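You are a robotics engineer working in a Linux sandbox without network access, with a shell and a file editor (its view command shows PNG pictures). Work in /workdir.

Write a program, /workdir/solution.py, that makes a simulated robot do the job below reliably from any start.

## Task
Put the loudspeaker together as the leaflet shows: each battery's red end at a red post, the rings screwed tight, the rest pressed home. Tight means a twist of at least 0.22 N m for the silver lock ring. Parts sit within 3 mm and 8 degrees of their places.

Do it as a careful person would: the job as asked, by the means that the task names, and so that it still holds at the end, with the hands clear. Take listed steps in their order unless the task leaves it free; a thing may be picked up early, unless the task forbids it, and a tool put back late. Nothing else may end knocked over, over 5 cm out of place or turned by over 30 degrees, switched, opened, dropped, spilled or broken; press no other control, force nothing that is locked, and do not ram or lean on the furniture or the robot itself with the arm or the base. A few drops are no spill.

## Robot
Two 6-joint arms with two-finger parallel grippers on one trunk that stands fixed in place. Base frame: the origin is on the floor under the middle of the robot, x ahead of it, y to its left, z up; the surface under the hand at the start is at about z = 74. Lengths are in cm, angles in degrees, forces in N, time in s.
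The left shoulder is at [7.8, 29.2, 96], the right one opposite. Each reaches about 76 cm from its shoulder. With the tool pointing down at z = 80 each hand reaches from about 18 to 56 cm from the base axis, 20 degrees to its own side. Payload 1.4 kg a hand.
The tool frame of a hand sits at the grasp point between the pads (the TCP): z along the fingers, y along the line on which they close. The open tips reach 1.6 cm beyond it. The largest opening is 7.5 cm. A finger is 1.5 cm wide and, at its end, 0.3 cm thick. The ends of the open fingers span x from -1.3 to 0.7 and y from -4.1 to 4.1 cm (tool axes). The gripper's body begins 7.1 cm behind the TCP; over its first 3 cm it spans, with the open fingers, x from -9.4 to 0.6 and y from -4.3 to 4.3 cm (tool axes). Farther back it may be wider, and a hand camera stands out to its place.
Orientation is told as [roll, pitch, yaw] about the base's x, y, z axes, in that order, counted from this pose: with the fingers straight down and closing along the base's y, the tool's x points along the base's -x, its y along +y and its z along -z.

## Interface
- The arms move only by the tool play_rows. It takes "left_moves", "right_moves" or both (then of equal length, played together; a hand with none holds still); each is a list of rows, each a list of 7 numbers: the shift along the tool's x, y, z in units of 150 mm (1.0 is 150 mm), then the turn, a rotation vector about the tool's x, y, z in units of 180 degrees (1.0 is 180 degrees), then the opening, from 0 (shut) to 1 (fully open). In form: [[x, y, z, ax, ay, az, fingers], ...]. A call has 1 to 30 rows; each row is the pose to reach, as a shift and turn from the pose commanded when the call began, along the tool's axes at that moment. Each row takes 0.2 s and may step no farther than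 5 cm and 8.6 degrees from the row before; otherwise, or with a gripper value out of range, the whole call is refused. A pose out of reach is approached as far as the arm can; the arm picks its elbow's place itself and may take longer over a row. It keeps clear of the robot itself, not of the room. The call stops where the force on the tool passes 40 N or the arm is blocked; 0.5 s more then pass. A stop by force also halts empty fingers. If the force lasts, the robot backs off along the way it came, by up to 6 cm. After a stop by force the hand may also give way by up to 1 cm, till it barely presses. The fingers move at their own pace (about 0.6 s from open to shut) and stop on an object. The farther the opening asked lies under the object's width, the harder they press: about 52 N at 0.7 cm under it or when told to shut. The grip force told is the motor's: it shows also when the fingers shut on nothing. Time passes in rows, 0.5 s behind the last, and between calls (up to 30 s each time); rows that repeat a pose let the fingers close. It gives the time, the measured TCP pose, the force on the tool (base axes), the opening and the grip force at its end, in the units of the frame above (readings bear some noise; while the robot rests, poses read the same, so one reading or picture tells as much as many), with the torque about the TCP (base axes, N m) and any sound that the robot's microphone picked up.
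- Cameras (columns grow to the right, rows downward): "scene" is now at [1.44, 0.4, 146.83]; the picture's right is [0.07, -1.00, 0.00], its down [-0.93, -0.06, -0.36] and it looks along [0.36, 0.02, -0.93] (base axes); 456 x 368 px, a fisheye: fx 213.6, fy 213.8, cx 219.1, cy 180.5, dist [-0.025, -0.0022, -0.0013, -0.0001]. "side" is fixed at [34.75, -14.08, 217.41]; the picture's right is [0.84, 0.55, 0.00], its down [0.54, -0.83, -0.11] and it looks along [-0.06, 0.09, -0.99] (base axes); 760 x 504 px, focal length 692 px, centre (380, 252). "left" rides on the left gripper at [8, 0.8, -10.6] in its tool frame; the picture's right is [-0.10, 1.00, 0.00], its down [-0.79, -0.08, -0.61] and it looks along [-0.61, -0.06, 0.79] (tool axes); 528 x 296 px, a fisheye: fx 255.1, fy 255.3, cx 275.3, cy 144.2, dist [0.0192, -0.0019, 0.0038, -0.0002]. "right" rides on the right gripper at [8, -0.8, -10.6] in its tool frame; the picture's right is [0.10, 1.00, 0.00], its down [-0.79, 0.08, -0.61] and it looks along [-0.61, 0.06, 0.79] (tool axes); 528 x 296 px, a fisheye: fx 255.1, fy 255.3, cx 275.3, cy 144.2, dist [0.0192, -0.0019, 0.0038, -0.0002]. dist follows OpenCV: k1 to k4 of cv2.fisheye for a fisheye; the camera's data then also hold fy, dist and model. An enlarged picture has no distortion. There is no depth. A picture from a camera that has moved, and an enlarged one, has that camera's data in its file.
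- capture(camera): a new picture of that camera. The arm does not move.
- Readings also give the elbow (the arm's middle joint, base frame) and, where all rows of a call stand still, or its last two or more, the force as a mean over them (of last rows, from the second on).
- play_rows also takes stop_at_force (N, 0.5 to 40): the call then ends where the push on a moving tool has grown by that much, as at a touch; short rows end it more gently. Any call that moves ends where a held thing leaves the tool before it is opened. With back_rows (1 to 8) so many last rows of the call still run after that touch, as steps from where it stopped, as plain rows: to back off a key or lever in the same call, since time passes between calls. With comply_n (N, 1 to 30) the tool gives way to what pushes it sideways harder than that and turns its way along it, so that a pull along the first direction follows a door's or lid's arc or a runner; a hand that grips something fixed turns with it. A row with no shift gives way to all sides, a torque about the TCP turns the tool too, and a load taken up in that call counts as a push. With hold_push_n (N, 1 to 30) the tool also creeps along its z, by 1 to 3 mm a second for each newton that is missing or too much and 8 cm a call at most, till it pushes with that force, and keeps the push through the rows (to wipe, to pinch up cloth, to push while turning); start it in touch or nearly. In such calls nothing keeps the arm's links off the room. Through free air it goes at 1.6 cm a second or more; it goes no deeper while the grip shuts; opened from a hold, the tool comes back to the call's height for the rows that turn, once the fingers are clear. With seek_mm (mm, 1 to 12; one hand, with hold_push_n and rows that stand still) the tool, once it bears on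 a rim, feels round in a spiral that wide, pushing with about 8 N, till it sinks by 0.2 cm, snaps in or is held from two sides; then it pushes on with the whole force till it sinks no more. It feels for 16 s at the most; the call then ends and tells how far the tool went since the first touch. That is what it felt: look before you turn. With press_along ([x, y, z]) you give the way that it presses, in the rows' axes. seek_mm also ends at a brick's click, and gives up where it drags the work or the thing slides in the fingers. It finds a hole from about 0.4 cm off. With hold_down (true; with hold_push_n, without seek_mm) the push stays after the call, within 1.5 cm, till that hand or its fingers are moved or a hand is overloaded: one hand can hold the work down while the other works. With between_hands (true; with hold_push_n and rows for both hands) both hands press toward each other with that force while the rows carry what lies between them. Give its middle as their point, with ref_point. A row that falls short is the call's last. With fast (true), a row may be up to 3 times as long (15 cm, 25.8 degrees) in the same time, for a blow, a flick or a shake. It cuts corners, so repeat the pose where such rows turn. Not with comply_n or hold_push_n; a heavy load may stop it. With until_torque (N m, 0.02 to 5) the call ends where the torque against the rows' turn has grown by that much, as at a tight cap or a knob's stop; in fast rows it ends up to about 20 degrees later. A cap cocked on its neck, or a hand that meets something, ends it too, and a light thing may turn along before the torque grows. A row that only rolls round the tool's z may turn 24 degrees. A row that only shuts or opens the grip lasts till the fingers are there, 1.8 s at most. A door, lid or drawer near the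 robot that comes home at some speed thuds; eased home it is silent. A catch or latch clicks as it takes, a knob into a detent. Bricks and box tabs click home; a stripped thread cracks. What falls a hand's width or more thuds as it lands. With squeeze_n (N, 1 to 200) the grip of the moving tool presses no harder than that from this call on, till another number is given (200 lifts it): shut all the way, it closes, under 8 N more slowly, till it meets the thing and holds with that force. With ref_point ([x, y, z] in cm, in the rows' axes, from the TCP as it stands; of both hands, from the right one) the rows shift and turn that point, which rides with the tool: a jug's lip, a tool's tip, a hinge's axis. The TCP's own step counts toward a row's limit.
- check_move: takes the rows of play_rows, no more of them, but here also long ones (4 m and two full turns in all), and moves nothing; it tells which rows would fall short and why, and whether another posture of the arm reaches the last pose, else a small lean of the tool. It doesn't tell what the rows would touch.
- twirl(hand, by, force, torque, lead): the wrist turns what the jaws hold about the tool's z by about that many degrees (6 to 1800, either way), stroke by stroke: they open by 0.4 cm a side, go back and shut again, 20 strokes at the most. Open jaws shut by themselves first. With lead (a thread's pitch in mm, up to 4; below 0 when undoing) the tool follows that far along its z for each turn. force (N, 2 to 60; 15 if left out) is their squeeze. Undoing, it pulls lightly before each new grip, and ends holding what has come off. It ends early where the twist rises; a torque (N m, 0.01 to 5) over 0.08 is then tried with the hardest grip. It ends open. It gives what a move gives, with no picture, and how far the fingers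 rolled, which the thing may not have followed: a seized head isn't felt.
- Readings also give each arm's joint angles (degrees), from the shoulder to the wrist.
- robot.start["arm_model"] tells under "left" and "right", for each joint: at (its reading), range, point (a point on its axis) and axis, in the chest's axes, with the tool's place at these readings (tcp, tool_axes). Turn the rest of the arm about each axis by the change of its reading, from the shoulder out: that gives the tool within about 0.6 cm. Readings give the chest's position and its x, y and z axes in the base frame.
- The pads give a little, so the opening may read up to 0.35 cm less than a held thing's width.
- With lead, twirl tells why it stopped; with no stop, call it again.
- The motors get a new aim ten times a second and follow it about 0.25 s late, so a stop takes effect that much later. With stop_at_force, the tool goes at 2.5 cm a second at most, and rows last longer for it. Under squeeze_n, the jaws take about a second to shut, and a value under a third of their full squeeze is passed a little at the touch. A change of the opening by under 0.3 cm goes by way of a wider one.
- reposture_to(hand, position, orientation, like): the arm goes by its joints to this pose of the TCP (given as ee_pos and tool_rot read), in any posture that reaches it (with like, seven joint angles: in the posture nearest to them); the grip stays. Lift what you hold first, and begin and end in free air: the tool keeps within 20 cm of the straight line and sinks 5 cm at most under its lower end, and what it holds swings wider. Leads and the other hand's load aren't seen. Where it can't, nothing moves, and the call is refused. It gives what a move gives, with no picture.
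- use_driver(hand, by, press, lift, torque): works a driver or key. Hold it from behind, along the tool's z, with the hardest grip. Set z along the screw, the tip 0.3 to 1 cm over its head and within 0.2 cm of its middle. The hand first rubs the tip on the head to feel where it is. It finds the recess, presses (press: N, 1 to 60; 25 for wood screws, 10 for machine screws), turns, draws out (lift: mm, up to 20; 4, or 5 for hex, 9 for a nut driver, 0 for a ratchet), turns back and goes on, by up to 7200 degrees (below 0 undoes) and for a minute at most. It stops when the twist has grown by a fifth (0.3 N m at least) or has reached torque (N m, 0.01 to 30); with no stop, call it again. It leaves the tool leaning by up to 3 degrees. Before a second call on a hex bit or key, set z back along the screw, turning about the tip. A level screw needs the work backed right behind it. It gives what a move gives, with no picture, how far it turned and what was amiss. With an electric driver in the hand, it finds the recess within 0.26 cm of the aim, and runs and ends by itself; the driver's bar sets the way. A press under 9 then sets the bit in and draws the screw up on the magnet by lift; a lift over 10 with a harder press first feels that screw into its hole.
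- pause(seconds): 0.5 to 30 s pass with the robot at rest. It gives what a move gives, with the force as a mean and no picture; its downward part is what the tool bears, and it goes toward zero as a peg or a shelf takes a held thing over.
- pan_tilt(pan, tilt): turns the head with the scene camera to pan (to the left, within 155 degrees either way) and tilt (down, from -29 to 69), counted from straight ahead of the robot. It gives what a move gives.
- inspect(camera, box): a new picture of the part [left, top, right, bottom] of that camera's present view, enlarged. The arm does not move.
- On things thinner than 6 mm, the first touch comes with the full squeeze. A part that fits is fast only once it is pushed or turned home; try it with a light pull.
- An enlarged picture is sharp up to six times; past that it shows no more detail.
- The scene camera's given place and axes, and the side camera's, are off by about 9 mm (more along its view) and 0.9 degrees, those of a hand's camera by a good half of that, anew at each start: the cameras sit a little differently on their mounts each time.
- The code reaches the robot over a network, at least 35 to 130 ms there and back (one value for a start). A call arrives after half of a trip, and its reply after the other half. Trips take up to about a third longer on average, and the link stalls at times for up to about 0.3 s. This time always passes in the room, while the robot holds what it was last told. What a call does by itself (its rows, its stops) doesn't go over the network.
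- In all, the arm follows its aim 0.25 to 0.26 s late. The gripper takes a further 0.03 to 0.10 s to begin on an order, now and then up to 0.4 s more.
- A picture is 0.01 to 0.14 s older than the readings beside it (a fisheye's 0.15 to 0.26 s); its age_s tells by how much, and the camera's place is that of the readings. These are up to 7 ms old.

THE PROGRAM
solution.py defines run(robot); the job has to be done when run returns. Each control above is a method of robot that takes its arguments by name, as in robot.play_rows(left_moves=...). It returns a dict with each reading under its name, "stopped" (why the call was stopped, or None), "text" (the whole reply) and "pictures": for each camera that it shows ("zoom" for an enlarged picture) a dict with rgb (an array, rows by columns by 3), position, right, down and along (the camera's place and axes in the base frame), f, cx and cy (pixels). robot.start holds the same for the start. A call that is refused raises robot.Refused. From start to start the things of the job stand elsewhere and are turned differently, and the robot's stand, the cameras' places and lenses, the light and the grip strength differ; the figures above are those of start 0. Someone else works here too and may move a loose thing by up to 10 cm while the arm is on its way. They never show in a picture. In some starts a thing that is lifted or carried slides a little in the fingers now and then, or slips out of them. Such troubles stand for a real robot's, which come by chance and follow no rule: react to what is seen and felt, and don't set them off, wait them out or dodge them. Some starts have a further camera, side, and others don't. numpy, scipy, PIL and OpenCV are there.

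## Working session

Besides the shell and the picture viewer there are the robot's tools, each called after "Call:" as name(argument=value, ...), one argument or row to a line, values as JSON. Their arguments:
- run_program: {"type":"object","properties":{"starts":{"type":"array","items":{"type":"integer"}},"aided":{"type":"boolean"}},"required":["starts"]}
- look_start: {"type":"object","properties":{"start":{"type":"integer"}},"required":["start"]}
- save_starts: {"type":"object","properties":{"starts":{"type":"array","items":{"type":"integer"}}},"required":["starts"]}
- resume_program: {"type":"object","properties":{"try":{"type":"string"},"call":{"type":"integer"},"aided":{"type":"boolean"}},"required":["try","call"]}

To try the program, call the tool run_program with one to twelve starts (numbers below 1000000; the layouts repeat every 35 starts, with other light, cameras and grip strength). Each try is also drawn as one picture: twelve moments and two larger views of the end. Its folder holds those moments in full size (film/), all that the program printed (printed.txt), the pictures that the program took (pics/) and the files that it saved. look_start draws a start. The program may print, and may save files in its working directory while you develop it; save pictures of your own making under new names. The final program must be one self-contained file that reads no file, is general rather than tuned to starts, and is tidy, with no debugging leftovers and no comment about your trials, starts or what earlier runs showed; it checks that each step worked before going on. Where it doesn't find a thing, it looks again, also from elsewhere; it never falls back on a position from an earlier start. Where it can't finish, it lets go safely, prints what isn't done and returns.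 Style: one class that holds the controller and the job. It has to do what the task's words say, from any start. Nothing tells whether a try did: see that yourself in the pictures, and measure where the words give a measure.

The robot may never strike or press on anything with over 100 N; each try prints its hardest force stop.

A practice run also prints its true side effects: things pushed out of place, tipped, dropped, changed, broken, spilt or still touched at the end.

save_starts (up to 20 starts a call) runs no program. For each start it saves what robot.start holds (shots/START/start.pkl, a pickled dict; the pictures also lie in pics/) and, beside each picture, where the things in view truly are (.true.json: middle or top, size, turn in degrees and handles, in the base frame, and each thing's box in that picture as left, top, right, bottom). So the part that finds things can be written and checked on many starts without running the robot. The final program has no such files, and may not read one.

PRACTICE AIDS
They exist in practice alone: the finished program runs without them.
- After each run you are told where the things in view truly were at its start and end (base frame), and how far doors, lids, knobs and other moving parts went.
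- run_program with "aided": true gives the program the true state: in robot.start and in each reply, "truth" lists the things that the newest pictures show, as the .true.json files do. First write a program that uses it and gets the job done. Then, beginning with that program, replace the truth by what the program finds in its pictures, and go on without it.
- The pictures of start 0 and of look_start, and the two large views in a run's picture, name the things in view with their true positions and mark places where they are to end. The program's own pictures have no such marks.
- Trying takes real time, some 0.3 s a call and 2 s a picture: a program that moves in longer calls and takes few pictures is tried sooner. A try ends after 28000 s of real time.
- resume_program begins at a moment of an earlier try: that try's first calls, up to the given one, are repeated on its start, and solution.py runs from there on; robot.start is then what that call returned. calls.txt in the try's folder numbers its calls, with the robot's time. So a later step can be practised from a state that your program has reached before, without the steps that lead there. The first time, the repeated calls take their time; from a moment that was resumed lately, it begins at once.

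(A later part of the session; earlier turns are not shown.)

```bash
cd /workdir && cat src/50_controller.py
```

```text
# ---------------------------------------------------------------- the controller and the job

ROW_UNITS = np.repeat([15, np.pi], 3)


class Setback(Exception):
    """A step did not work out; the job looks again and tries anew."""


class Misplaced(Setback):
    """A part has just been seen out of its seat."""


class Stopped(Setback):
    """The robot ended a move before its end."""


TROUBLES = Setback, ValueError  # the latter comes from a fit or a plan that has nothing to work on


def read_pose(reply, hand):
    pose = shift(reply[hand + '_ee_pos'])
    pose[:3, :3] = Rotation.from_euler('xyz', reply[hand + '_tool_rot'], degrees=True).as_matrix()
    return pose @ TOOL_DOWN


def new_arm(hand, start):
    pose, lens = read_pose(start, hand), start['pictures'][hand]
    return Record(name=hand, lens=lens, mount=inverse(pose) @ view_of(lens).pose, gains=np.ones(3, np.float32),
                  command=pose, unchecked=np.inf, joints=read_joints(start, hand), told=start[hand + '_joint angles'],
                  way=np.ones(6, int), extra_lead=np.zeros((2, 6)),
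                  errors=np.zeros(len(ERROR_SPREAD)), doubt=np.diag(ERROR_SPREAD ** 2),
                  opening=7.5, width=7.5, held=None, parked=False, mishaps=[])


def lead_of(arm, joints, way):
    """How far the command has to be ahead of joints that move in these directions."""
    return way * friction(joints) + arm.extra_lead[(way + 1) // 2, range(6)]


def learn_lead(arm, goal, moved):
    """Corrects the leads of the joints that moved by what they fell short of a goal."""
    arm.extra_lead[(arm.way + 1) // 2, range(6)] += moved * LEARNING * (goal - arm.joints).clip(-0.6, 0.6)
    arm.extra_lead = arm.extra_lead.clip(-1, 1)


def idle_aim(arm):
    """The command under which no joint strains against its friction."""
    return arm.joints + arm.extra_lead.mean(0)


def new_thing(kind, pose, spread=None):
    """A thing on the bench: loose with the covariance of its pose, or else seated.  `grip` is its pose in a hand."""
    return Record(kind=kind, pose=pose, spread=spread, seated=spread is None, grip=None, width=0.0)


class Assembler:
    def __init__(self, robot):
        self.robot = robot
        self.arms = [new_arm(hand, robot.start) for hand in SIDES]
        self.ground = np.full(MAP_SIZE, MAT, np.float32)
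        self.maps = relief(self.ground, [])
        self.head = self.case = None
        self.things, self.steps, self.doubted, self.twists = [], [], [], []
        self.handled, self.fastened, self.touched, self.clock = set(), False, False, 0.0

    # ------------------------------------------------------------ moving

    def note(self, reply):
        """Takes in the readings of a reply.  A snap tells that the part at hand is fast, a pop that it is loose again."""
        for arm in self.arms:
            joints = read_joints(reply, arm.name)
            travel, arm.joints = np.abs(joints - arm.joints).sum(), joints
            keep = np.ones(len(ERROR_SPREAD))
            keep[REMAINDER] = np.exp(-(travel / 50) ** 2 - 0.02 * min(travel, 1))
            arm.errors *= keep
            arm.doubt = arm.doubt * np.outer(keep, keep) + np.diag((1 - keep ** 2) * ERROR_SPREAD ** 2)
            arm.width, arm.told = reply[arm.name + '_width'], reply[arm.name + '_joint angles']
            if reply['stopped']:
                arm.command, arm.unchecked = read_pose(reply, arm.name), np.inf
        heard, self.clock = str(reply.get('heard') or ''), reply['t']
        if 'snap' in heard or 'pop' in heard:
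            self.fastened = heard.rfind('snap') > heard.rfind('pop')
        return reply

    def send(self, arm, commands, openings=None, **options):
        """Plays commanded poses, dividing long steps.  Tells whether they all ran."""
        steps, last = [], arm.command
        for pose, opening in zip(commands, openings or [arm.opening] * len(commands)):
            distance, degrees = apart(last, pose)
            count = int(max(distance / 4.8, degrees / 8.2)) + 1
            steps += [(between(last, pose, (k + 1) / count), opening) for k in range(count)]
            last = pose
        while steps:
            rows = []
            while steps and len(rows) < 30:
                row = untwist(inverse(arm.command) @ steps[0][0]) / ROW_UNITS
                if rows and (length(row[3:]) > 0.9 or length(row[3:] - rows[-1][3:6]) > 8.5 / 180):
                    break
                last, arm.opening = steps.pop(0)
                rows.append([*row.tolist(), min(max(float(arm.opening) / 7.5, 0.0), 1.0)])
            try:
                reply = self.robot.play_rows(**{arm.name + '_moves': rows}, **options)
            except self.robot.Refused:
                return False
            arm.command, arm.unchecked = last, arm.unchecked + 1
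            self.note(reply)
            if reply['stopped'] or 'out of reach' in reply['text']:
                arm.command, arm.unchecked = read_pose(reply, arm.name), np.inf
                return False
        return True

    def aim(self, arm, aims, openings=None, **options):
        """Commands joint angles, one set a row, short of the joints' stops and of the robot's platform."""
        commands = forward(arm.name, np.clip(aims, *JOINT_STOPS))
        commands[:, 0, 3] += (0.25 - body_clearances(arm.name, commands)[0]).clip(0, 2)
        if not self.send(arm, commands, openings, **options):
            raise Stopped('the arm was stopped')

    def drive(self, arm, path, rest=2, free=True, openings=None):
        """Takes the joints through readings, leading each by its friction, which it learns in free air."""
        aim, at, run = idle_aim(arm), arm.joints, np.zeros(6)
        aims = []
        for goal in path:
            moving = np.abs(goal - at) > 0.03
            way = np.where(moving, np.sign(goal - at), arm.way).astype(int)
            run = run * (way == arm.way) + moving * np.abs(goal - at)
            arm.way, at = way, np.where(moving, goal, at)
            aim = np.where(moving, at + lead_of(arm, at, way), aim)
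            aims.append(aim)
        arm.parked = False
        self.aim(arm, aims + aims[-1:] * rest, openings and openings + openings[-1:] * rest)
        if free:
            learn_lead(arm, at, run > 0.8 * RUN_UP)

    def follow(self, arm, path, rest=2, free=True, openings=None):
        """Takes the true tool through poses."""
        self.drive(arm, [read_joints_for(arm, pose) for pose in path], rest, free, openings)

    def line(self, arm, goal, speed):
        """Poses from the tool's present one straight to `goal`, at so many cm a second."""
        start = true_tool(arm)
        distance, degrees = apart(start, goal)
        count = int(max(distance, degrees / 4) / (0.2 * speed)) + 1
        return [between(start, goal, (k + 1) / count) for k in range(count)]

    def stroke(self, arm, step):
        """Turns some joints by small angles.  They back off first, since a joint at rest sticks."""
        moving, goal = step != 0, arm.joints + step
        effects = joint_effects(arm, true_tool(arm)[:3, 3])
        arm.way = np.where(moving & (np.abs(effects[2]) > 0.03), -np.sign(effects[2]), arm.way).astype(int)
        aim = np.where(moving, goal + lead_of(arm, goal, arm.way), idle_aim(arm))
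        back = aim - moving * arm.way * (1.3 * (2 * friction(goal) + RUN_UP) + (step * arm.way).clip(0) / 2)
        self.aim(arm, [back, aim, aim])
        learn_lead(arm, goal, moving)

    def settle(self, arm, goal, across, upward, degrees=1.5, point=(0, 0, 1.5), tries=6):
        """Brings a point of the tool to rest at its place in `goal`, within the given tolerances.

        Sideways the aim is the arc on which the shoulder alone would lower the point.
        """
        if apart(true_tool(arm), goal)[0] > 0.9 or apart(true_tool(arm), goal)[1] > 3.5:
            self.follow(arm, self.line(arm, goal, 3.0))
        for attempt in range(tries + 1):
            tool = true_tool(arm)
            effects = joint_effects(arm, apply(tool, point))
            scale = np.diag(1 / np.r_[across, across, upward, np.radians(np.broadcast_to(degrees, 3))])
            scale[:2, 2] = -effects[:2, 1] / effects[2, 1] / across
            miss, effects = scale @ motion_between(point, tool, goal), scale @ effects
            worst = max(length(miss[:2]), abs(miss[2]), length(miss[3:]))
            if worst < 1 + attempt / 10 or attempt == tries:
                return attempt
            self.stroke(arm, fewest_joints(effects, miss))

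    def lower(self, arm, depth):
        """Lets the tool down by the shoulder alone, so that the other joints keep their aim."""
        step = -np.eye(6)[1] * depth / joint_effects(arm, true_tool(arm)[:3, 3])[2, 1]
        self.drive(arm, [arm.joints + step * share for share in (0.4, 0.7, 1)], rest=1, free=False)

    def bear(self, arm, goal, point, force, depth=0.0, sways=((0, 0, 0),) * 3):
        """Pushes a point of the tool down its line in `goal`: by `depth`, and by winding up the soft joints.

        Each sway is a row with a sideways force and a torque about the vertical added.  A hard push is
        partly unwound at its end, lest the arm count as blocked.
        Gives the height of the point over its place in `goal`.
        """
        height = (apply(true_tool(arm), point) - apply(goal, point))[2]
        pose = shift(0, 0, height - depth) @ goal
        step, effects = read_joints_for(arm, pose) - arm.joints, joint_effects(arm, apply(pose, point))
        back, forth = (lead_of(arm, arm.joints, np.full(6, way)) for way in (-1, 1))
        pushes = np.array([step + wind_up(effects, (x, y, -force), torque) for x, y, torque in sways])
        pushes += (forth - back) / 2 * np.tanh(2 * pushes / friction(arm.joints))
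        share = min(1.0, MOST_WOUND / (np.degrees(length(effects[3:] @ pushes[-1])) + 1e-6))
        if share < 1:
            pushes = np.vstack([pushes, np.outer((1, 1, share, share), pushes[-1])])
        aims = idle_aim(arm) + pushes
        self.aim(arm, [(solve_joints(arm.name, arm.command) + aims[0]) / 2, *aims[1:]])
        return (apply(true_tool(arm), point) - apply(goal, point))[2] + GIVE * force * share

    def ease(self, arm, force=0.0):
        """Takes the push off the tool where it stands, all but `force`."""
        aim = idle_aim(arm) + wind_up(joint_effects(arm, true_tool(arm)[:3, 3]), -force * Z)
        command = forward(arm.name, aim.clip(*JOINT_STOPS))
        self.send(arm, [between(arm.command, command, share) for share in (0.35, 0.7, 1, 1)])

    def raised(self, arm, pose, lift):
        """A pose so much higher: drawn in as far as the arm needs for that, or out till its load clears the platform."""
        inward = unit((pose[:3, 3] - [6, 30 * SIDES[arm.name], 0]) * [-1, -1, 0])
        for pull in np.arange(0, 15, 0.5):
            higher = shift(lift * Z + pull * inward) @ pose
            if true_joints_for(arm, higher)[2] - max(arm.errors[2], 0) > JOINT_LOW[2] + 4:
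                break
        nearest = apply(higher @ arm.held.grip, shape_of(arm.held.kind).specks).min(0) if arm.held else higher[:3, 3]
        return shift(np.clip(PLATFORM_FRONT + 0.8 - nearest[0], 0, 3) * (nearest[2] < PLATFORM_TOP + 2) * X) @ higher

    def travel(self, arm, goal, opening=None):
        """Takes the hand, and what it holds, over everything in the way to a pose.

        The jaws go to a new opening only once the hand has risen clear.
        """
        self.renew_command(arm)
        start, end = true_joints(arm), true_joints_for(arm, goal)
        shares = np.linspace(0, 1, int(np.abs(end - start).max() / 4.5) + 2)
        poses = shift(arm.errors[BASE]) @ forward(arm.name, start + np.outer(shares, end - start))
        points = np.vstack(hand_points(arm, 0.0, round(max(arm.width, opening or 0), 0)))
        if arm.held:
            points = np.vstack([points, apply(arm.held.grip, shape_of(arm.held.kind).specks)])
        needed = poses[:, 2, 3] - gaps(self.maps[-1], poses, points)
        needed = ndimage.maximum_filter1d(needed, 3)
        needed = np.minimum(np.maximum.accumulate(needed), np.maximum.accumulate(needed[::-1])[::-1])
        path = [self.raised(arm, pose, max(0, height - pose[2, 3])) for pose, height in zip(poses, needed)]
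        rise = self.line(arm, path[0], 10) + path[:1] if needed[0] > poses[0, 2, 3] + 0.3 else []
        count = int(apart(path[-1], goal)[0] / 1.5) + 1
        sink = [between(path[-1], goal, k / count) for k in range(count + 1)]
        arm.extra_lead *= np.exp(-np.abs(end - start).sum() / 150)
        onward = path[1:] + sink
        openings = [arm.opening] * len(rise) + [arm.opening if opening is None else opening] * len(onward)
        self.follow(arm, rise + onward, openings=openings)

    def renew_command(self, arm):
        """Sets the commanded pose outright after a stop or many calls, since rows only add to it."""
        if arm.unchecked > 12:
            angles = Rotation.from_matrix((arm.command @ TOOL_DOWN)[:3, :3]).as_euler('xyz', degrees=True)
            try:
                reply = self.robot.reposture_to(hand=arm.name, position=arm.command[:3, 3].tolist(),
                                                orientation=angles.tolist(), like=list(arm.told))
            except self.robot.Refused:
                return
            arm.unchecked = 0
            self.note(reply)

    def set_jaws(self, arm, *openings, **options):
        for _ in range(3):
            if self.send(arm, [arm.command] * (len(openings) + 1), [*openings, openings[-1]], **options):
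                return

    def park(self, arm):
        if not arm.parked:
            side = SIDES[arm.name]
            self.travel(arm, shift(23, 42 * side, 97) @ tool_attitude(30 * side, 0))
            arm.parked = True

    def engage(self, arm):
        """Clears the table of the other arm."""
        for other in self.arms:
            if other is not arm:
                self.park(other)

    def withdraw(self, arm, distance):
        """Takes the hand straight away from what it touched."""
        tool = true_tool(arm)
        goal = self.raised(arm, shift(distance * way_out(tool)) @ tool, 0)
        self.follow(arm, self.line(arm, goal, 4.0), rest=1)

    def remap(self, without=None):
        """Makes the height maps anew.  Round a thing that is left out, the ground counts as no lower than its foot."""
        ground = self.ground.copy()
        if without and without.grip is None and not without.seated:
            row, column = map(int, cells_of(middle_of(without)))
            near = ground[max(row - 40, 0):row + 40, max(column - 40, 0):column + 40]
            np.maximum(near, min(apply(without.pose, shape_of(without.kind).points)[:, 2].min(), MAT), near)
        self.maps = relief(ground, [t for t in self.things if t is not without and t.grip is None])

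    # ------------------------------------------------------------ looking with the hands

    def hand_view(self, arm, point, radius, subject=None):
        """An enlarged picture round a point, in the tool's frame.

        The gripper and the platform are masked, and so is whatever stands before the thing that is its subject.
        """
        local = apply(inverse(true_tool(arm) @ arm.mount), point)
        box = zoom_box(arm.lens, local, np.arctan(radius / length(local)), 88)
        view = seen_from(view_of(self.robot.inspect(camera=arm.name, box=box)['pictures']['zoom']), arm.mount)
        view.image *= arm.gains
        screens = [thing for thing in self.things if subject and thing is not subject and thing.grip is None]
        depth = length(local) - (0.8 * shape_of(subject.kind).radius if subject else 0)
        view.usable -= covered(seen_from(view, true_tool(arm) @ arm.mount), screens, depth)
        mask_convex(view, gripper_pieces(arm.width), 3)
        return view

    def calibrate_mount(self, arm, opening):
        """Finds where the camera sits on the hand from the outline of the fingers."""
        self.set_jaws(arm, opening)
        view = self.hand_view(arm, true_tool(arm)[:3, 3], 4.8)
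        view.usable[:] = 1
        edges = finger_edges(arm.width)
        guesses = [shift(unit(arm.mount[:3, 3]) * d) for d in np.arange(-2, 2.1, 0.5)]
        fits = [fit_pose(view, lambda eye: edges, guess, covariance(0.6, 0.5), 0.2, prior=np.eye(4))
                for guess in search_pose(view, lambda eye: edges, guesses, (0, 0, 0), 4, 1.5, 0.05)[:3]]
        fit = max(fits, key=lambda fit: fit.merit)
        if fit.support > 0.75:
            arm.mount = inverse(fit.pose) @ arm.mount
        return fit.support > 0.75

    def hand_spread(self, arm, point):
        effects = error_effects(arm, point)
        return effects @ arm.doubt @ effects.T + covariance(0.03, 0.1)

    def absorb(self, arm, fit, expected, pivot, spread):
        """Shares what a fit differs from the expected pose between the arm's errors and the thing's pose."""
        point = apply(expected, pivot)
        effects, total = error_effects(arm, point), self.hand_spread(arm, point) + spread
        relative = inverse(true_tool(arm)) @ fit.pose
        gain = arm.doubt @ effects.T
        arm.errors = arm.errors - gain @ np.linalg.solve(total, motion_between(pivot, expected, fit.pose))
        arm.doubt = arm.doubt - gain @ fit.information @ np.linalg.inv(np.eye(6) + total @ fit.information) @ gain.T
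        if not spread.any():
            arm.errors[REMAINDER] += motion_between((0, 0, 0), true_tool(arm), expected @ inverse(relative))
        return true_tool(arm) @ relative

    def fix_on_kit(self, arm, view, point):
        """Corrects the hand's pose by where the picture shows the case and what is seated in it."""
        view = seen_from(view, view.pose)
        if arm.held:
            mask_convex(view, [apply(arm.held.grip, shape_of(arm.held.kind).specks)], 4)
        view.pose = true_tool(arm) @ arm.mount
        eye, into = view.pose[:3, 3], inverse(self.case.pose)
        bodies, screens = ([(shape_of(t.kind), into @ t.pose) for t in self.things
                            if t.grip is None and t.seated == seated] for seated in (True, False))
        edges_at, pivot = edge_source(bodies, screens), apply(into, point)
        spread = self.hand_spread(arm, point)
        doubt = np.sqrt(np.trace(spread[:3, :3]))
        fit = fit_pose(view, edges_at, self.case.pose, spread, min(0.1 + doubt, 0.4), pivot)
        if fit.support < 0.78 or doubt > 0.5:
            guesses = [shift(point + unit(eye - point) * d) @ turn(eye - point, a) @ shift(-point) @ self.case.pose
                       for a in np.array([0, -1, 1, -2, 2]) * min(2 * doubt, 3) for d in np.array([0, -1, 1]) * min(doubt, 1.2)]
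            starts = search_pose(view, edges_at, guesses, pivot, 13, min(1 + 2 * doubt, 5), 0.15)[:3]
            fit = max(fit, best_fit(view, edges_at, [fit.pose, *starts], spread, 0.3, pivot, self.case.pose),
                      key=lambda fit: fit.merit)
        if fit.support < 0.58:
            return False
        self.absorb(arm, fit, self.case.pose, pivot, np.zeros((6, 6)))
        return True

    def locate_hand(self, arm, view, point):
        if not self.fix_on_kit(arm, view, point):
            raise Setback('the case is not recognised')

    def calibrate(self, arm):
        """Learns an arm's errors from a few looks at the case."""
        if not any(self.calibrate_mount(arm, opening) for opening in (4.0, 2.5, 5.5)):
            print(f'The {arm.name} fingers are not recognised; trusting the place given for the camera.')
        middle, side = self.case.pose[:3, 3], SIDES[arm.name]
        for ahead, aside, yaw, tilt in (-6, 3, 10, 35), (-9, 12, -30, 15), (-7, 8, -70, 30):
            self.travel(arm, self.raised(arm, shift(middle + [ahead, aside * side, 12]) @ tool_attitude(yaw * side, tilt), 0))
            view = self.hand_view(arm, middle, 13)
            if self.fix_on_kit(arm, view, middle):
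                arm.gains = arm.gains * balance(seen_from(view, true_tool(arm) @ arm.mount), self.case.pose) ** 0.7
        self.park(arm)

    def fit_in_hand(self, arm, view, search):
        thing, shape = arm.held, shape_of(arm.held.kind)
        edges_at = part_edges(thing.kind, true_tool(arm) @ thing.grip, self.seated(), AIR)
        pivot, spread = apply(inverse(thing.grip), Z), covariance((0.15, 0.08, 0.15), (2, 4, 3))
        fit = fit_pose(view, edges_at, thing.grip, spread, 0.15, pivot)
        if search and fit.support < 0.75:
            guesses = [thing.grip] + [shift(Z) @ turn(axis, degrees) @ shift(-Z) @ thing.grip
                                      for axis, steps in ((Y, (8, 16, 26, 38)), (Z, (8, 16, 26)), (X, (10, 20)))
                                      for step in steps for degrees in (-step, step)]
            starts = search_pose(view, edges_at, guesses, pivot, min(shape.radius, 7), 1.0, 0.06)[:3]
            fit = best_fit(view, edges_at, [fit.pose, *starts], spread * 4, 0.15, pivot, thing.grip, 0.75)
        return fit

    def fix_in_hand(self, arm):
        """Measures how the held part sits in the fingers."""
        thing, shape = arm.held, shape_of(arm.held.kind)
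        if arm.width < thing.width - 0.6:
            raise Setback(f'the {thing.kind} is not in the hand')
        view = self.hand_view(arm, apply(true_tool(arm) @ thing.grip, shape.middle), shape.radius + 0.6, thing)
        fit = self.fit_in_hand(arm, view, True)
        if hardly_seen(thing.kind, fit):
            return
        if fit.support < 0.42:
            raise Setback(f'the {thing.kind} does not sit in the fingers as it should')
        thing.grip = fit.pose

    def fix_on_thing(self, arm, thing, anew=False, least=0.42):
        """Measures where a loose part lies before the hand; `anew` also tries the other ways it might lie."""
        kind, shape, point = thing.kind, shape_of(thing.kind), middle_of(thing)
        doubt = min(np.sqrt(np.trace((self.hand_spread(arm, point) + thing.spread)[:3, :3])), 1.2)
        view = self.hand_view(arm, point, shape.radius + 1 + 2 * doubt, thing)
        view.pose = true_tool(arm) @ arm.mount
        others, sight, heights = self.seated(), unit(point - view.pose[:3, 3]), self.resting_heights()

        def refined(starts, prior, spread):
            total = self.hand_spread(arm, point) + spread
            fit = best_fit(view, part_edges(kind, starts[0], others), starts, total, 0.2, shape.middle, prior, 0.75)
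            fit.merit, fit.prior, fit.spread = fit.merit - oddness(kind, fit.pose), prior, spread
            return judged(view, kind, fit)

        def rival(fit, poses, count, margin, spread=None):
            """The fit, or a clearly better one from other attitudes."""
            for pose in likely_poses(view, kind, poses, 1 + 2 * doubt, others, count):
                prior = grounded(kind, shift(point - apply(pose, shape.middle)) @ pose, heights)
                other = refined([pose], prior, lying_spread(kind, prior, heights, 0.6) if spread is None else spread)
                fit = other if other.merit > fit.merit + margin else fit
            return fit

        def turned(fit):
            return refined([turned_over(kind, fit.pose)], turned_over(kind, fit.prior), fit.spread + covariance(0.1, 3))

        masked = 1 - sample(view.usable, project(view, apply(thing.pose, shape.specks))[None], 0).clip(0).mean()
        starts, glimpse = [thing.pose], not anew and max(masked, hidden_share(thing, others, view.pose[:3, 3])) > 0.5
        if anew or (doubt > 0.3 and not glimpse):
            poses = [shift(sight * doubt * step) @ thing.pose for step in (0, -0.6, 0.6, -1.3, 1.3)]
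            starts += likely_poses(view, kind, poses, 1 + 2 * doubt, others, 1)
        fit = refined(starts, thing.pose, thing.spread)
        if fit.merit < (0.85 if anew else 0.45) and not glimpse:
            centre = apply(fit.pose, shape.middle) if fit.merit > 0.4 else point
            fit = rival(fit, [shift(centre) @ pose for pose in resting_poses(kind)], 3, 0.03 if anew else 0.1)
            uneven = may_lean(kind, fit.prior, heights)
            if fit.merit < (0.85 if uneven else 0.45):
                poses = leanings(kind, fit.pose, min(18, 60 / shape.radius))
                fit = rival(fit, poses, 2, 0.03 if uneven else 0.12, covariance(0.6, 12))
        if kind == 'bumper':
            fit = turned(fit) if bumper_reversed(view, fit.pose) else fit
        elif anew and len(PARTS[kind].rests) > 2:
            other = turned(fit)
            if evidence(view, kind, other.pose, others) > evidence(view, kind, fit.pose, others) + 0.2 + 0.02 * fit.length:
                fit = other
        if hardly_seen(kind, fit) or (glimpse and fit.support < 0.55):
            if anew:
                raise Setback(f'the {kind} is hidden from the hand')
            return
        if (fit.merit if anew else fit.support) < least:
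            self.doubted.append((kind, point))
            raise Setback(f'the {kind} is not where it was')
        thing.pose = self.absorb(arm, fit, fit.prior, shape.middle, fit.spread)
        thing.spread = np.linalg.inv(np.linalg.inv(fit.spread) + fit.information) + covariance((0.05, 0.05, 0.03), 0.5)
```

```bash
cd /workdir && cat src/70_job.py src/28_arm.py
```

```text
    # ------------------------------------------------------------ the job

    def prepare(self):
        """Clears the view, finds the case and the parts, and calibrates the arms."""
        for arm in self.arms:
            self.park(arm)
        self.find_case()
        case, views = self.case.pose, self.bench_views()
        self.ground = ground_map(case, leaflet_foot(views, case))
        self.steps = [(kind, case @ seat) for kind, spec in PARTS.items() for seat in spec.seats]
        self.steps = [(kind, self.battery_seat(views[1], seat) if kind == 'battery' else seat) for kind, seat in self.steps]
        self.search_bench(views)
        self.remap()
        for arm in self.arms:
            self.calibrate(arm)

    def note_setback(self, setback):
        print(f'Setback: {setback}.')
        for arm in self.arms:
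            arm.mishaps += [] if arm.parked else [true_tool(arm)]

    def fetch_early(self):
        """Lays those parts nearer that the growing assembly would shut off."""
        setbacks = 0
        for _ in range(9):
            behind = [thing for thing in self.things if not thing.seated and self.from_case(thing)[0] > 2]
            plans = [self.fetch_plan(thing) for thing in behind if self.shut_off_later(thing)]
            plan = min(plans, key=lambda plan: plan.cost, default=None)
            if not plan or not np.isfinite(plan.cost):
                return
            try:
                if self.pick(plan):
                    self.lay_down(plan.arm)
            except TROUBLES as setback:
                self.note_setback(setback)
                self.clear_hands()
                setbacks += 1
                self.doubted = self.doubted if setbacks > 2 else []
                self.survey(plan.thing.kind)

    def done(self, kind, seat, reach=1.0):
        return any(thing.kind == kind and deviation(kind, thing.pose, seat)[0] < reach for thing in self.seated())

    def lying_in(self, kind, seat):
        """The part, if any, that is in a seat but not yet made fast."""
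        return next((thing for thing in self.loose(kind) if nearly_seated(kind, thing.pose, seat)), None)

    def bring(self, kind, seat):
        """Takes a loose part, by stopovers if need be, to its seat and lets it go there."""
        for trip in range(6):
            plan = self.pick(self.choose(kind, seat))
            if not plan:
                continue
            too_deep = trip < 2 and lip_cost(kind, self.present_grasp(plan.arm))[0] > 11
            if plan.place is None or (plan.final and too_deep):
                self.lay_down(plan.arm)
            elif plan.final:
                self.insert(plan.arm, seat, plan.place)
                self.release(plan.arm)
                return plan.thing, plan.arm
            else:
                self.put_down(plan.arm, plan.place)
        raise Setback(f'the {kind} cannot be brought to its place')

    def secure(self, thing, seat, arm, insist):
        """Presses or screws home a part that lies in its seat, and checks that it sits right.

        With `insist`, a part that is pressed home must also be heard to snap in.
        """
        kind, spec = thing.kind, PARTS[thing.kind]
        if kind != 'battery':
            seat = min(seat @ spec.spins, key=lambda spun: apart(spun, thing.pose)[1])
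        if not arm:
            points = apply(seat, shape_of(kind).points)
            above = np.r_[points[:, :2].mean(0), points[:, 2].max() + 1.5]
            arm = self.hover(thing, seat, press(apply(inverse(seat), above), 4.0)).arm
        aside, high, tilt = self.measure_seated(arm, thing, seat)
        if not self.fastened and (aside > 0.6 or tilt > 20 or high > max(spec.entry, 0.5)):
            raise Misplaced(f'the {kind} is not in its place')
        if kind == 'ring' and not self.fastened:
            aside, high, tilt = self.measure_seated(self.screw_tight(thing, seat), thing, seat)
        for hard in False, True:
            for spot in spec.presses:
                if not self.fastened:
                    aside, high, tilt = self.measure_seated(self.press_home(thing, seat, spot, hard), thing, seat)
        if not self.fastened and (aside > 0.28 or tilt > 6 or high > 0.25):
            raise Setback(f'the {kind} does not sit right')
        if not self.fastened and spec.presses:
            if insist:
                raise Setback(f'the {kind} has not snapped in')
            print(f'The {kind} sits in its place, but it was not heard to snap in.')
        thing.pose, thing.seated = seat, True
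        self.remap()

    def let_go(self, arm):
        """Frees a hand after a setback.  A part that is in its seat stays there; another is laid down."""
        thing = arm.held
        self.ease(arm)
        if thing and arm.width < max(thing.width - 0.9, 0.15):
            self.forget(thing)
            arm.held = thing = None
        if thing:
            pose = true_tool(arm) @ thing.grip
            offs = [deviation(kind, pose, seat) for kind, seat in self.steps if kind == thing.kind]
            if any(aside < 0.4 and high < PARTS[thing.kind].snug for aside, high, _ in offs):
                return self.release(arm)
        elif not arm.parked:
            self.set_jaws(arm, min(arm.width + 0.5, 7.5))
        if not arm.parked:
            self.withdraw(arm, 3.0)
        if thing:
            self.lay_down(arm)

    def clear_hands(self):
        """Empties and parks both arms, trying again if that is itself interrupted."""
        for arm in sorted(self.arms, key=lambda arm: arm.parked) * 3:
            try:
                if arm.held or not arm.parked:
                    self.let_go(arm)
                    self.park(arm)
            except TROUBLES as setback:
                print(f'While clearing the {arm.name} hand: {setback}.')

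    def reopen_steps(self, kind, seat):
        """Marks for a new check the parts that only rest under a seat in which a try failed.  Tells whether there are any."""
        beneath = [thing for thing in self.seated() if thing.kind == RESTING_UNDER.get(kind)
                   and length((thing.pose - seat)[:2, 3]) < 1]
        for thing in beneath:
            thing.seated, thing.spread = False, covariance(0.25, 5)
        return bool(beneath)

    def fit_part(self, kind, seat):
        """One step of the leaflet.  After each setback it looks anew and tries again, or goes back to an earlier step."""
        tries_in_seat, in_sight = 0, bool(self.loose(kind))
        self.twists, self.fastened, self.touched = [], False, False
        for attempt in range(14):
            if self.clock > PATIENCE:
                break
            self.doubted = self.doubted if attempt % 7 else []
            try:
                if attempt or not in_sight:
                    self.clear_hands()
                if not in_sight and not self.lying_in(kind, seat):
                    self.survey(kind)
                if self.touched and self.loose(kind) and not self.on_case(kind) and self.reopen_steps(kind, seat):
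                    return
                thing, arm = self.lying_in(kind, seat), None
                tries_in_seat += bool(thing)
                if not thing or (tries_in_seat % 2 == 0 and kind != 'ring' and not self.fastened):
                    thing, arm = self.bring(kind, seat)
                return self.secure(thing, seat, arm, insist=tries_in_seat < 4)
            except TROUBLES as setback:
                self.note_setback(setback)
                in_sight = isinstance(setback, Misplaced)
        raise Setback(f'giving up on the {kind}')

    def open_steps(self):
        return [(kind, seat) for kind, seat in self.steps if not self.done(kind, seat)]

    def work_through(self):
        """Takes the leaflet's open steps in their order."""
        for _ in range(len(self.steps) + 10):
            if not self.open_steps():
                return
            kind, seat = self.open_steps()[0]
            self.fit_part(kind, seat)
            if self.done(kind, seat) and self.touched:
                for arm in self.arms:
                    arm.mishaps = []
        raise Setback('too many steps had to be done again')

    def inspect_speaker(self):
        """Checks with the head camera that all outer parts still sit in place.  Tells whether they do."""
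        self.clear_hands()
        view, sound = self.head_view(self.case.pose[:3, 3], 14), True
        for thing in [thing for thing in self.things if thing.kind not in ('case', 'battery', 'board', 'woofer')]:
            edges_at = part_edges(thing.kind, thing.pose, [other for other in self.things if other is not thing])
            fit = fit_pose(view, edges_at, thing.pose, covariance(0.15, 2), 0.2, shape_of(thing.kind).middle)
            if fit.support < 0.35 and thing.kind not in ('baffle', 'ring'):
                self.forget(thing)
                sound = False
        return sound

    def assemble(self):
        try:
            self.prepare()
            self.fetch_early()
            for _ in range(3):
                self.work_through()
                if self.inspect_speaker():
                    break
        except TROUBLES as setback:
            print(f'Stopping: {setback}.')
        self.clear_hands()
        undone = [kind for kind, _ in self.open_steps()] if self.steps else list(PARTS)
        print(f'Not done: {", ".join(undone)}.' if undone else 'The loudspeaker is assembled.')


def run(robot):
    Assembler(robot).assemble()


# ---------------------------------------------------------------- the arms

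SIDES = {'left': 1, 'right': -1}
TOOL_DOWN = np.diag([-1.0, 1, -1, 1])
WRIST = np.array([-4.4, 0, -16.63])
LINKS = [((6, 0, 96), Z), ((2, 0, 0), Y), ((0, 0, 26.4), Y), ((24.5, 0, 6), Y), ((0, 0, -7.4), X), ((0, 0, 0), Z)]
JOINT_LOW = np.array([-100, -80, -68, -176, -86, -116])
JOINT_HIGH = np.array([100, 110, 80, -4, 86, 116])
STRETCHED = -55  # the elbow's angle beyond which it is nearly straight
JOINT_STOPS = np.array([(-140, -87, -87, -177.6, -87.6, -117.6), (140, 117, 84.5, -2.4, 87.6, 117.6)])


def joint_frames(hand, joints):
    """The frame behind each joint, and last the tool's, for one set of angles or a stack of them."""
    pose, frames = shift(0, 30 * SIDES[hand], 0), []
    for (link, axis), joint in zip(LINKS, np.radians(joints).T):
        cross = np.zeros((4, 4))
        cross[:3, :3] = np.cross(np.eye(3), axis)
        pose = pose @ (shift(link) + np.multiply.outer(np.sin(joint), cross)
                       + np.multiply.outer(1 - np.cos(joint), cross @ cross))
        frames.append(pose)
    return frames + [pose @ TOOL_DOWN @ shift(-WRIST)]


def forward(hand, joints):
    return joint_frames(hand, joints)[-1]


def solve_joints(hand, tools):
    """Joint angles for a tool pose or a stack of them; the elbow reads too straight where out of reach."""
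    wrist = tools[..., :3, 3] + tools[..., :3, :3] @ WRIST - [6, 30 * SIDES[hand], 96]
    pan = np.arctan2(wrist[..., 1], wrist[..., 0])
    axes, cos, sin = tools[..., :3, :3] * [-1, 1, -1], np.cos(pan)[..., None], np.sin(pan)[..., None]
    out, across = cos * axes[..., 0, :] + sin * axes[..., 1, :], cos * axes[..., 1, :] - sin * axes[..., 0, :]
    pitch = np.arctan2(out[..., 2], axes[..., 2, 2])
    roll, spin = -np.arcsin(across[..., 2].clip(-1, 1)), np.arctan2(across[..., 0], across[..., 1])
    x = np.hypot(wrist[..., 0], wrist[..., 1]) - 2 + 7.4 * np.sin(pitch)
    z = wrist[..., 2] + 7.4 * np.cos(pitch)
    upper, fore = 26.4, np.hypot(24.5, 6)
    bend = np.arccos(((x * x + z * z - upper ** 2 - fore ** 2) / (2 * upper * fore)).clip(-1, 1))
    shoulder = np.arctan2(x, z) - np.arctan2(fore * np.sin(bend), upper + fore * np.cos(bend))
    elbow = bend - np.arctan2(24.5, 6)
    return np.degrees(np.stack([pan, shoulder, elbow, pitch - shoulder - elbow, roll, spin], -1))


def read_joints(reply, hand):
    """The joint angles of a reply, refined by the tool's place, which is told more finely."""
    told, side = reply[hand + '_joint angles'], SIDES[hand]
    joints = np.array([-side * told[0], told[1], told[3] - 90, told[4] - 90, side * (told[5] - 90), side * told[6]])
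    point = forward(hand, joints)[:3, 3]
    effects = np.radians(jacobian(hand, joints, point)[:3])
    return joints + effects.T @ np.linalg.solve(effects @ effects.T + 0.01 * np.eye(3), reply[hand + '_ee_pos'] - point)


def tool_attitude(yaw, tilt, roll=0.0):
    """The tool facing `yaw`, its fingers swung forward by `tilt` from straight down."""
    return turn(Z, yaw) @ turn(Y, -tilt) @ turn(X, roll) @ TOOL_DOWN


# What is unknown about an arm: joint offsets, sag under its weight, the place of its base, and a
# remainder (shift and turn of the tool) that holds only near the present posture.
OFFSET, SAG, BASE, REMAINDER = slice(0, 6), slice(6, 12), slice(12, 15), slice(15, 21)
ERROR_SPREAD = np.r_[0.8, 0.7, 0.8, 3, 1.8, 3, 0, 0.5, 0.5, 1, 1, 0.5, 1.4, 1.4, 0.4, [0.16] * 3, [0.008] * 3]
STIFFNESS = np.radians([80, 80, 80, 10, 10, 10])
GIVE = 0.03  # cm a newton that a pushing tool reads lower than it is
MOST_WOUND = 11.0  # degrees by which a pushing tool may trail its command for long
LEARNING = np.array([0.4, 0.3, 0.3, 0.7, 0.7, 0.7])
RUN_UP = np.array([0.3, 0.85, 0.6, 0.65, 0.65, 0.65])


def burden(joints):
    """The weight that each joint bears, in rough shares."""
    shoulder, elbow, pitch = np.radians(np.cumsum(joints[..., 1:4], -1)).T
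    roll, spin = np.radians(joints[..., 4:]).T
    return np.array([0 * spin, np.sin(shoulder), np.cos(elbow), -np.sin(pitch), -np.sin(roll) * np.cos(pitch),
                     np.sin(pitch) * np.sin(spin)]).T


def friction(joints):
    """How far each joint trails its command."""
    return np.array([0.28, 0.6, 0.5, 0.55, 0.5, 0.5]) + np.array([0, 1.0, 0.25, 0, 0, 0]) * np.abs(burden(joints))


def joint_errors(arm, joints):
    return arm.errors[OFFSET] + arm.errors[SAG] * burden(joints)


def true_joints(arm):
    return arm.joints + joint_errors(arm, arm.joints)


def true_tool(arm):
    tool = shift(arm.errors[BASE]) @ forward(arm.name, true_joints(arm))
    return motion_about(tool[:3, 3], arm.errors[REMAINDER]) @ tool


def true_joints_for(arm, tool):
    return solve_joints(arm.name, shift(-arm.errors[BASE]) @ motion_about(tool[:3, 3], -arm.errors[REMAINDER]) @ tool)


def read_joints_for(arm, tool):
    true = true_joints_for(arm, tool)
    return true - joint_errors(arm, true - joint_errors(arm, true - arm.errors[OFFSET]))


def swung_up(arm, tool, height):
    """The pose from which the shoulder alone lowers the tool by `height` to `tool`."""
    motion = jacobian(arm.name, true_joints_for(arm, tool), tool[:3, 3] - arm.errors[BASE])[:, 1]
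    return motion_about(tool[:3, 3], motion * height / motion[2]) @ tool


def jacobian(hand, joints, point):
    """Shift of a point on the tool (cm) and the tool's turn for each radian of each joint."""
    frames = joint_frames(hand, joints)
    axes = [frame[:3, :3] @ axis for frame, (_, axis) in zip(frames, LINKS)]
    return np.array([np.r_[np.cross(axis, point - frame[:3, 3]), axis] for frame, axis in zip(frames, axes)]).T


def joint_effects(arm, point):
    return np.radians(jacobian(arm.name, true_joints(arm), point - arm.errors[BASE]))


def wind_up(effects, force, torque=0.0):
    """By how much the soft joints must be led to give a force, and a torque about the vertical."""
    return np.degrees(np.r_[np.array(force) / 100, 0, 0, torque] @ effects) / STIFFNESS


def error_effects(arm, point):
    """How each of an arm's errors shifts and turns the hand about a point."""
    per_degree = joint_effects(arm, point)
    remainder = np.eye(6)
    remainder[:3, 3:] = np.cross(np.eye(3), point - true_tool(arm)[:3, 3]).T
    return np.hstack([per_degree, per_degree * burden(arm.joints), np.eye(6, 3), remainder])


def fewest_joints(effects, miss):
    """Joint steps that remove most of a miss (in tolerances), leaving coarse or needless joints alone."""
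    scatter = np.array([0.07, 0.2, 0.35, 0.06, 0.06, 0.08])
    best = np.inf, None
    for choice in range(1, 64):
        used = (choice >> np.arange(6)) % 2 == 1
        step = np.zeros(6)
        step[used] = np.linalg.solve(effects[:, used].T @ effects[:, used] + 0.15 * np.eye(used.sum()),
                                     effects[:, used].T @ miss)
        cost = length(miss - effects @ step) ** 2 + length(effects * scatter * used) ** 2 * 0.5
        best = min(best, (cost + 0.15 * step @ step + 0.03 * used.sum(), step), key=lambda item: item[0])
    return best[1]
```

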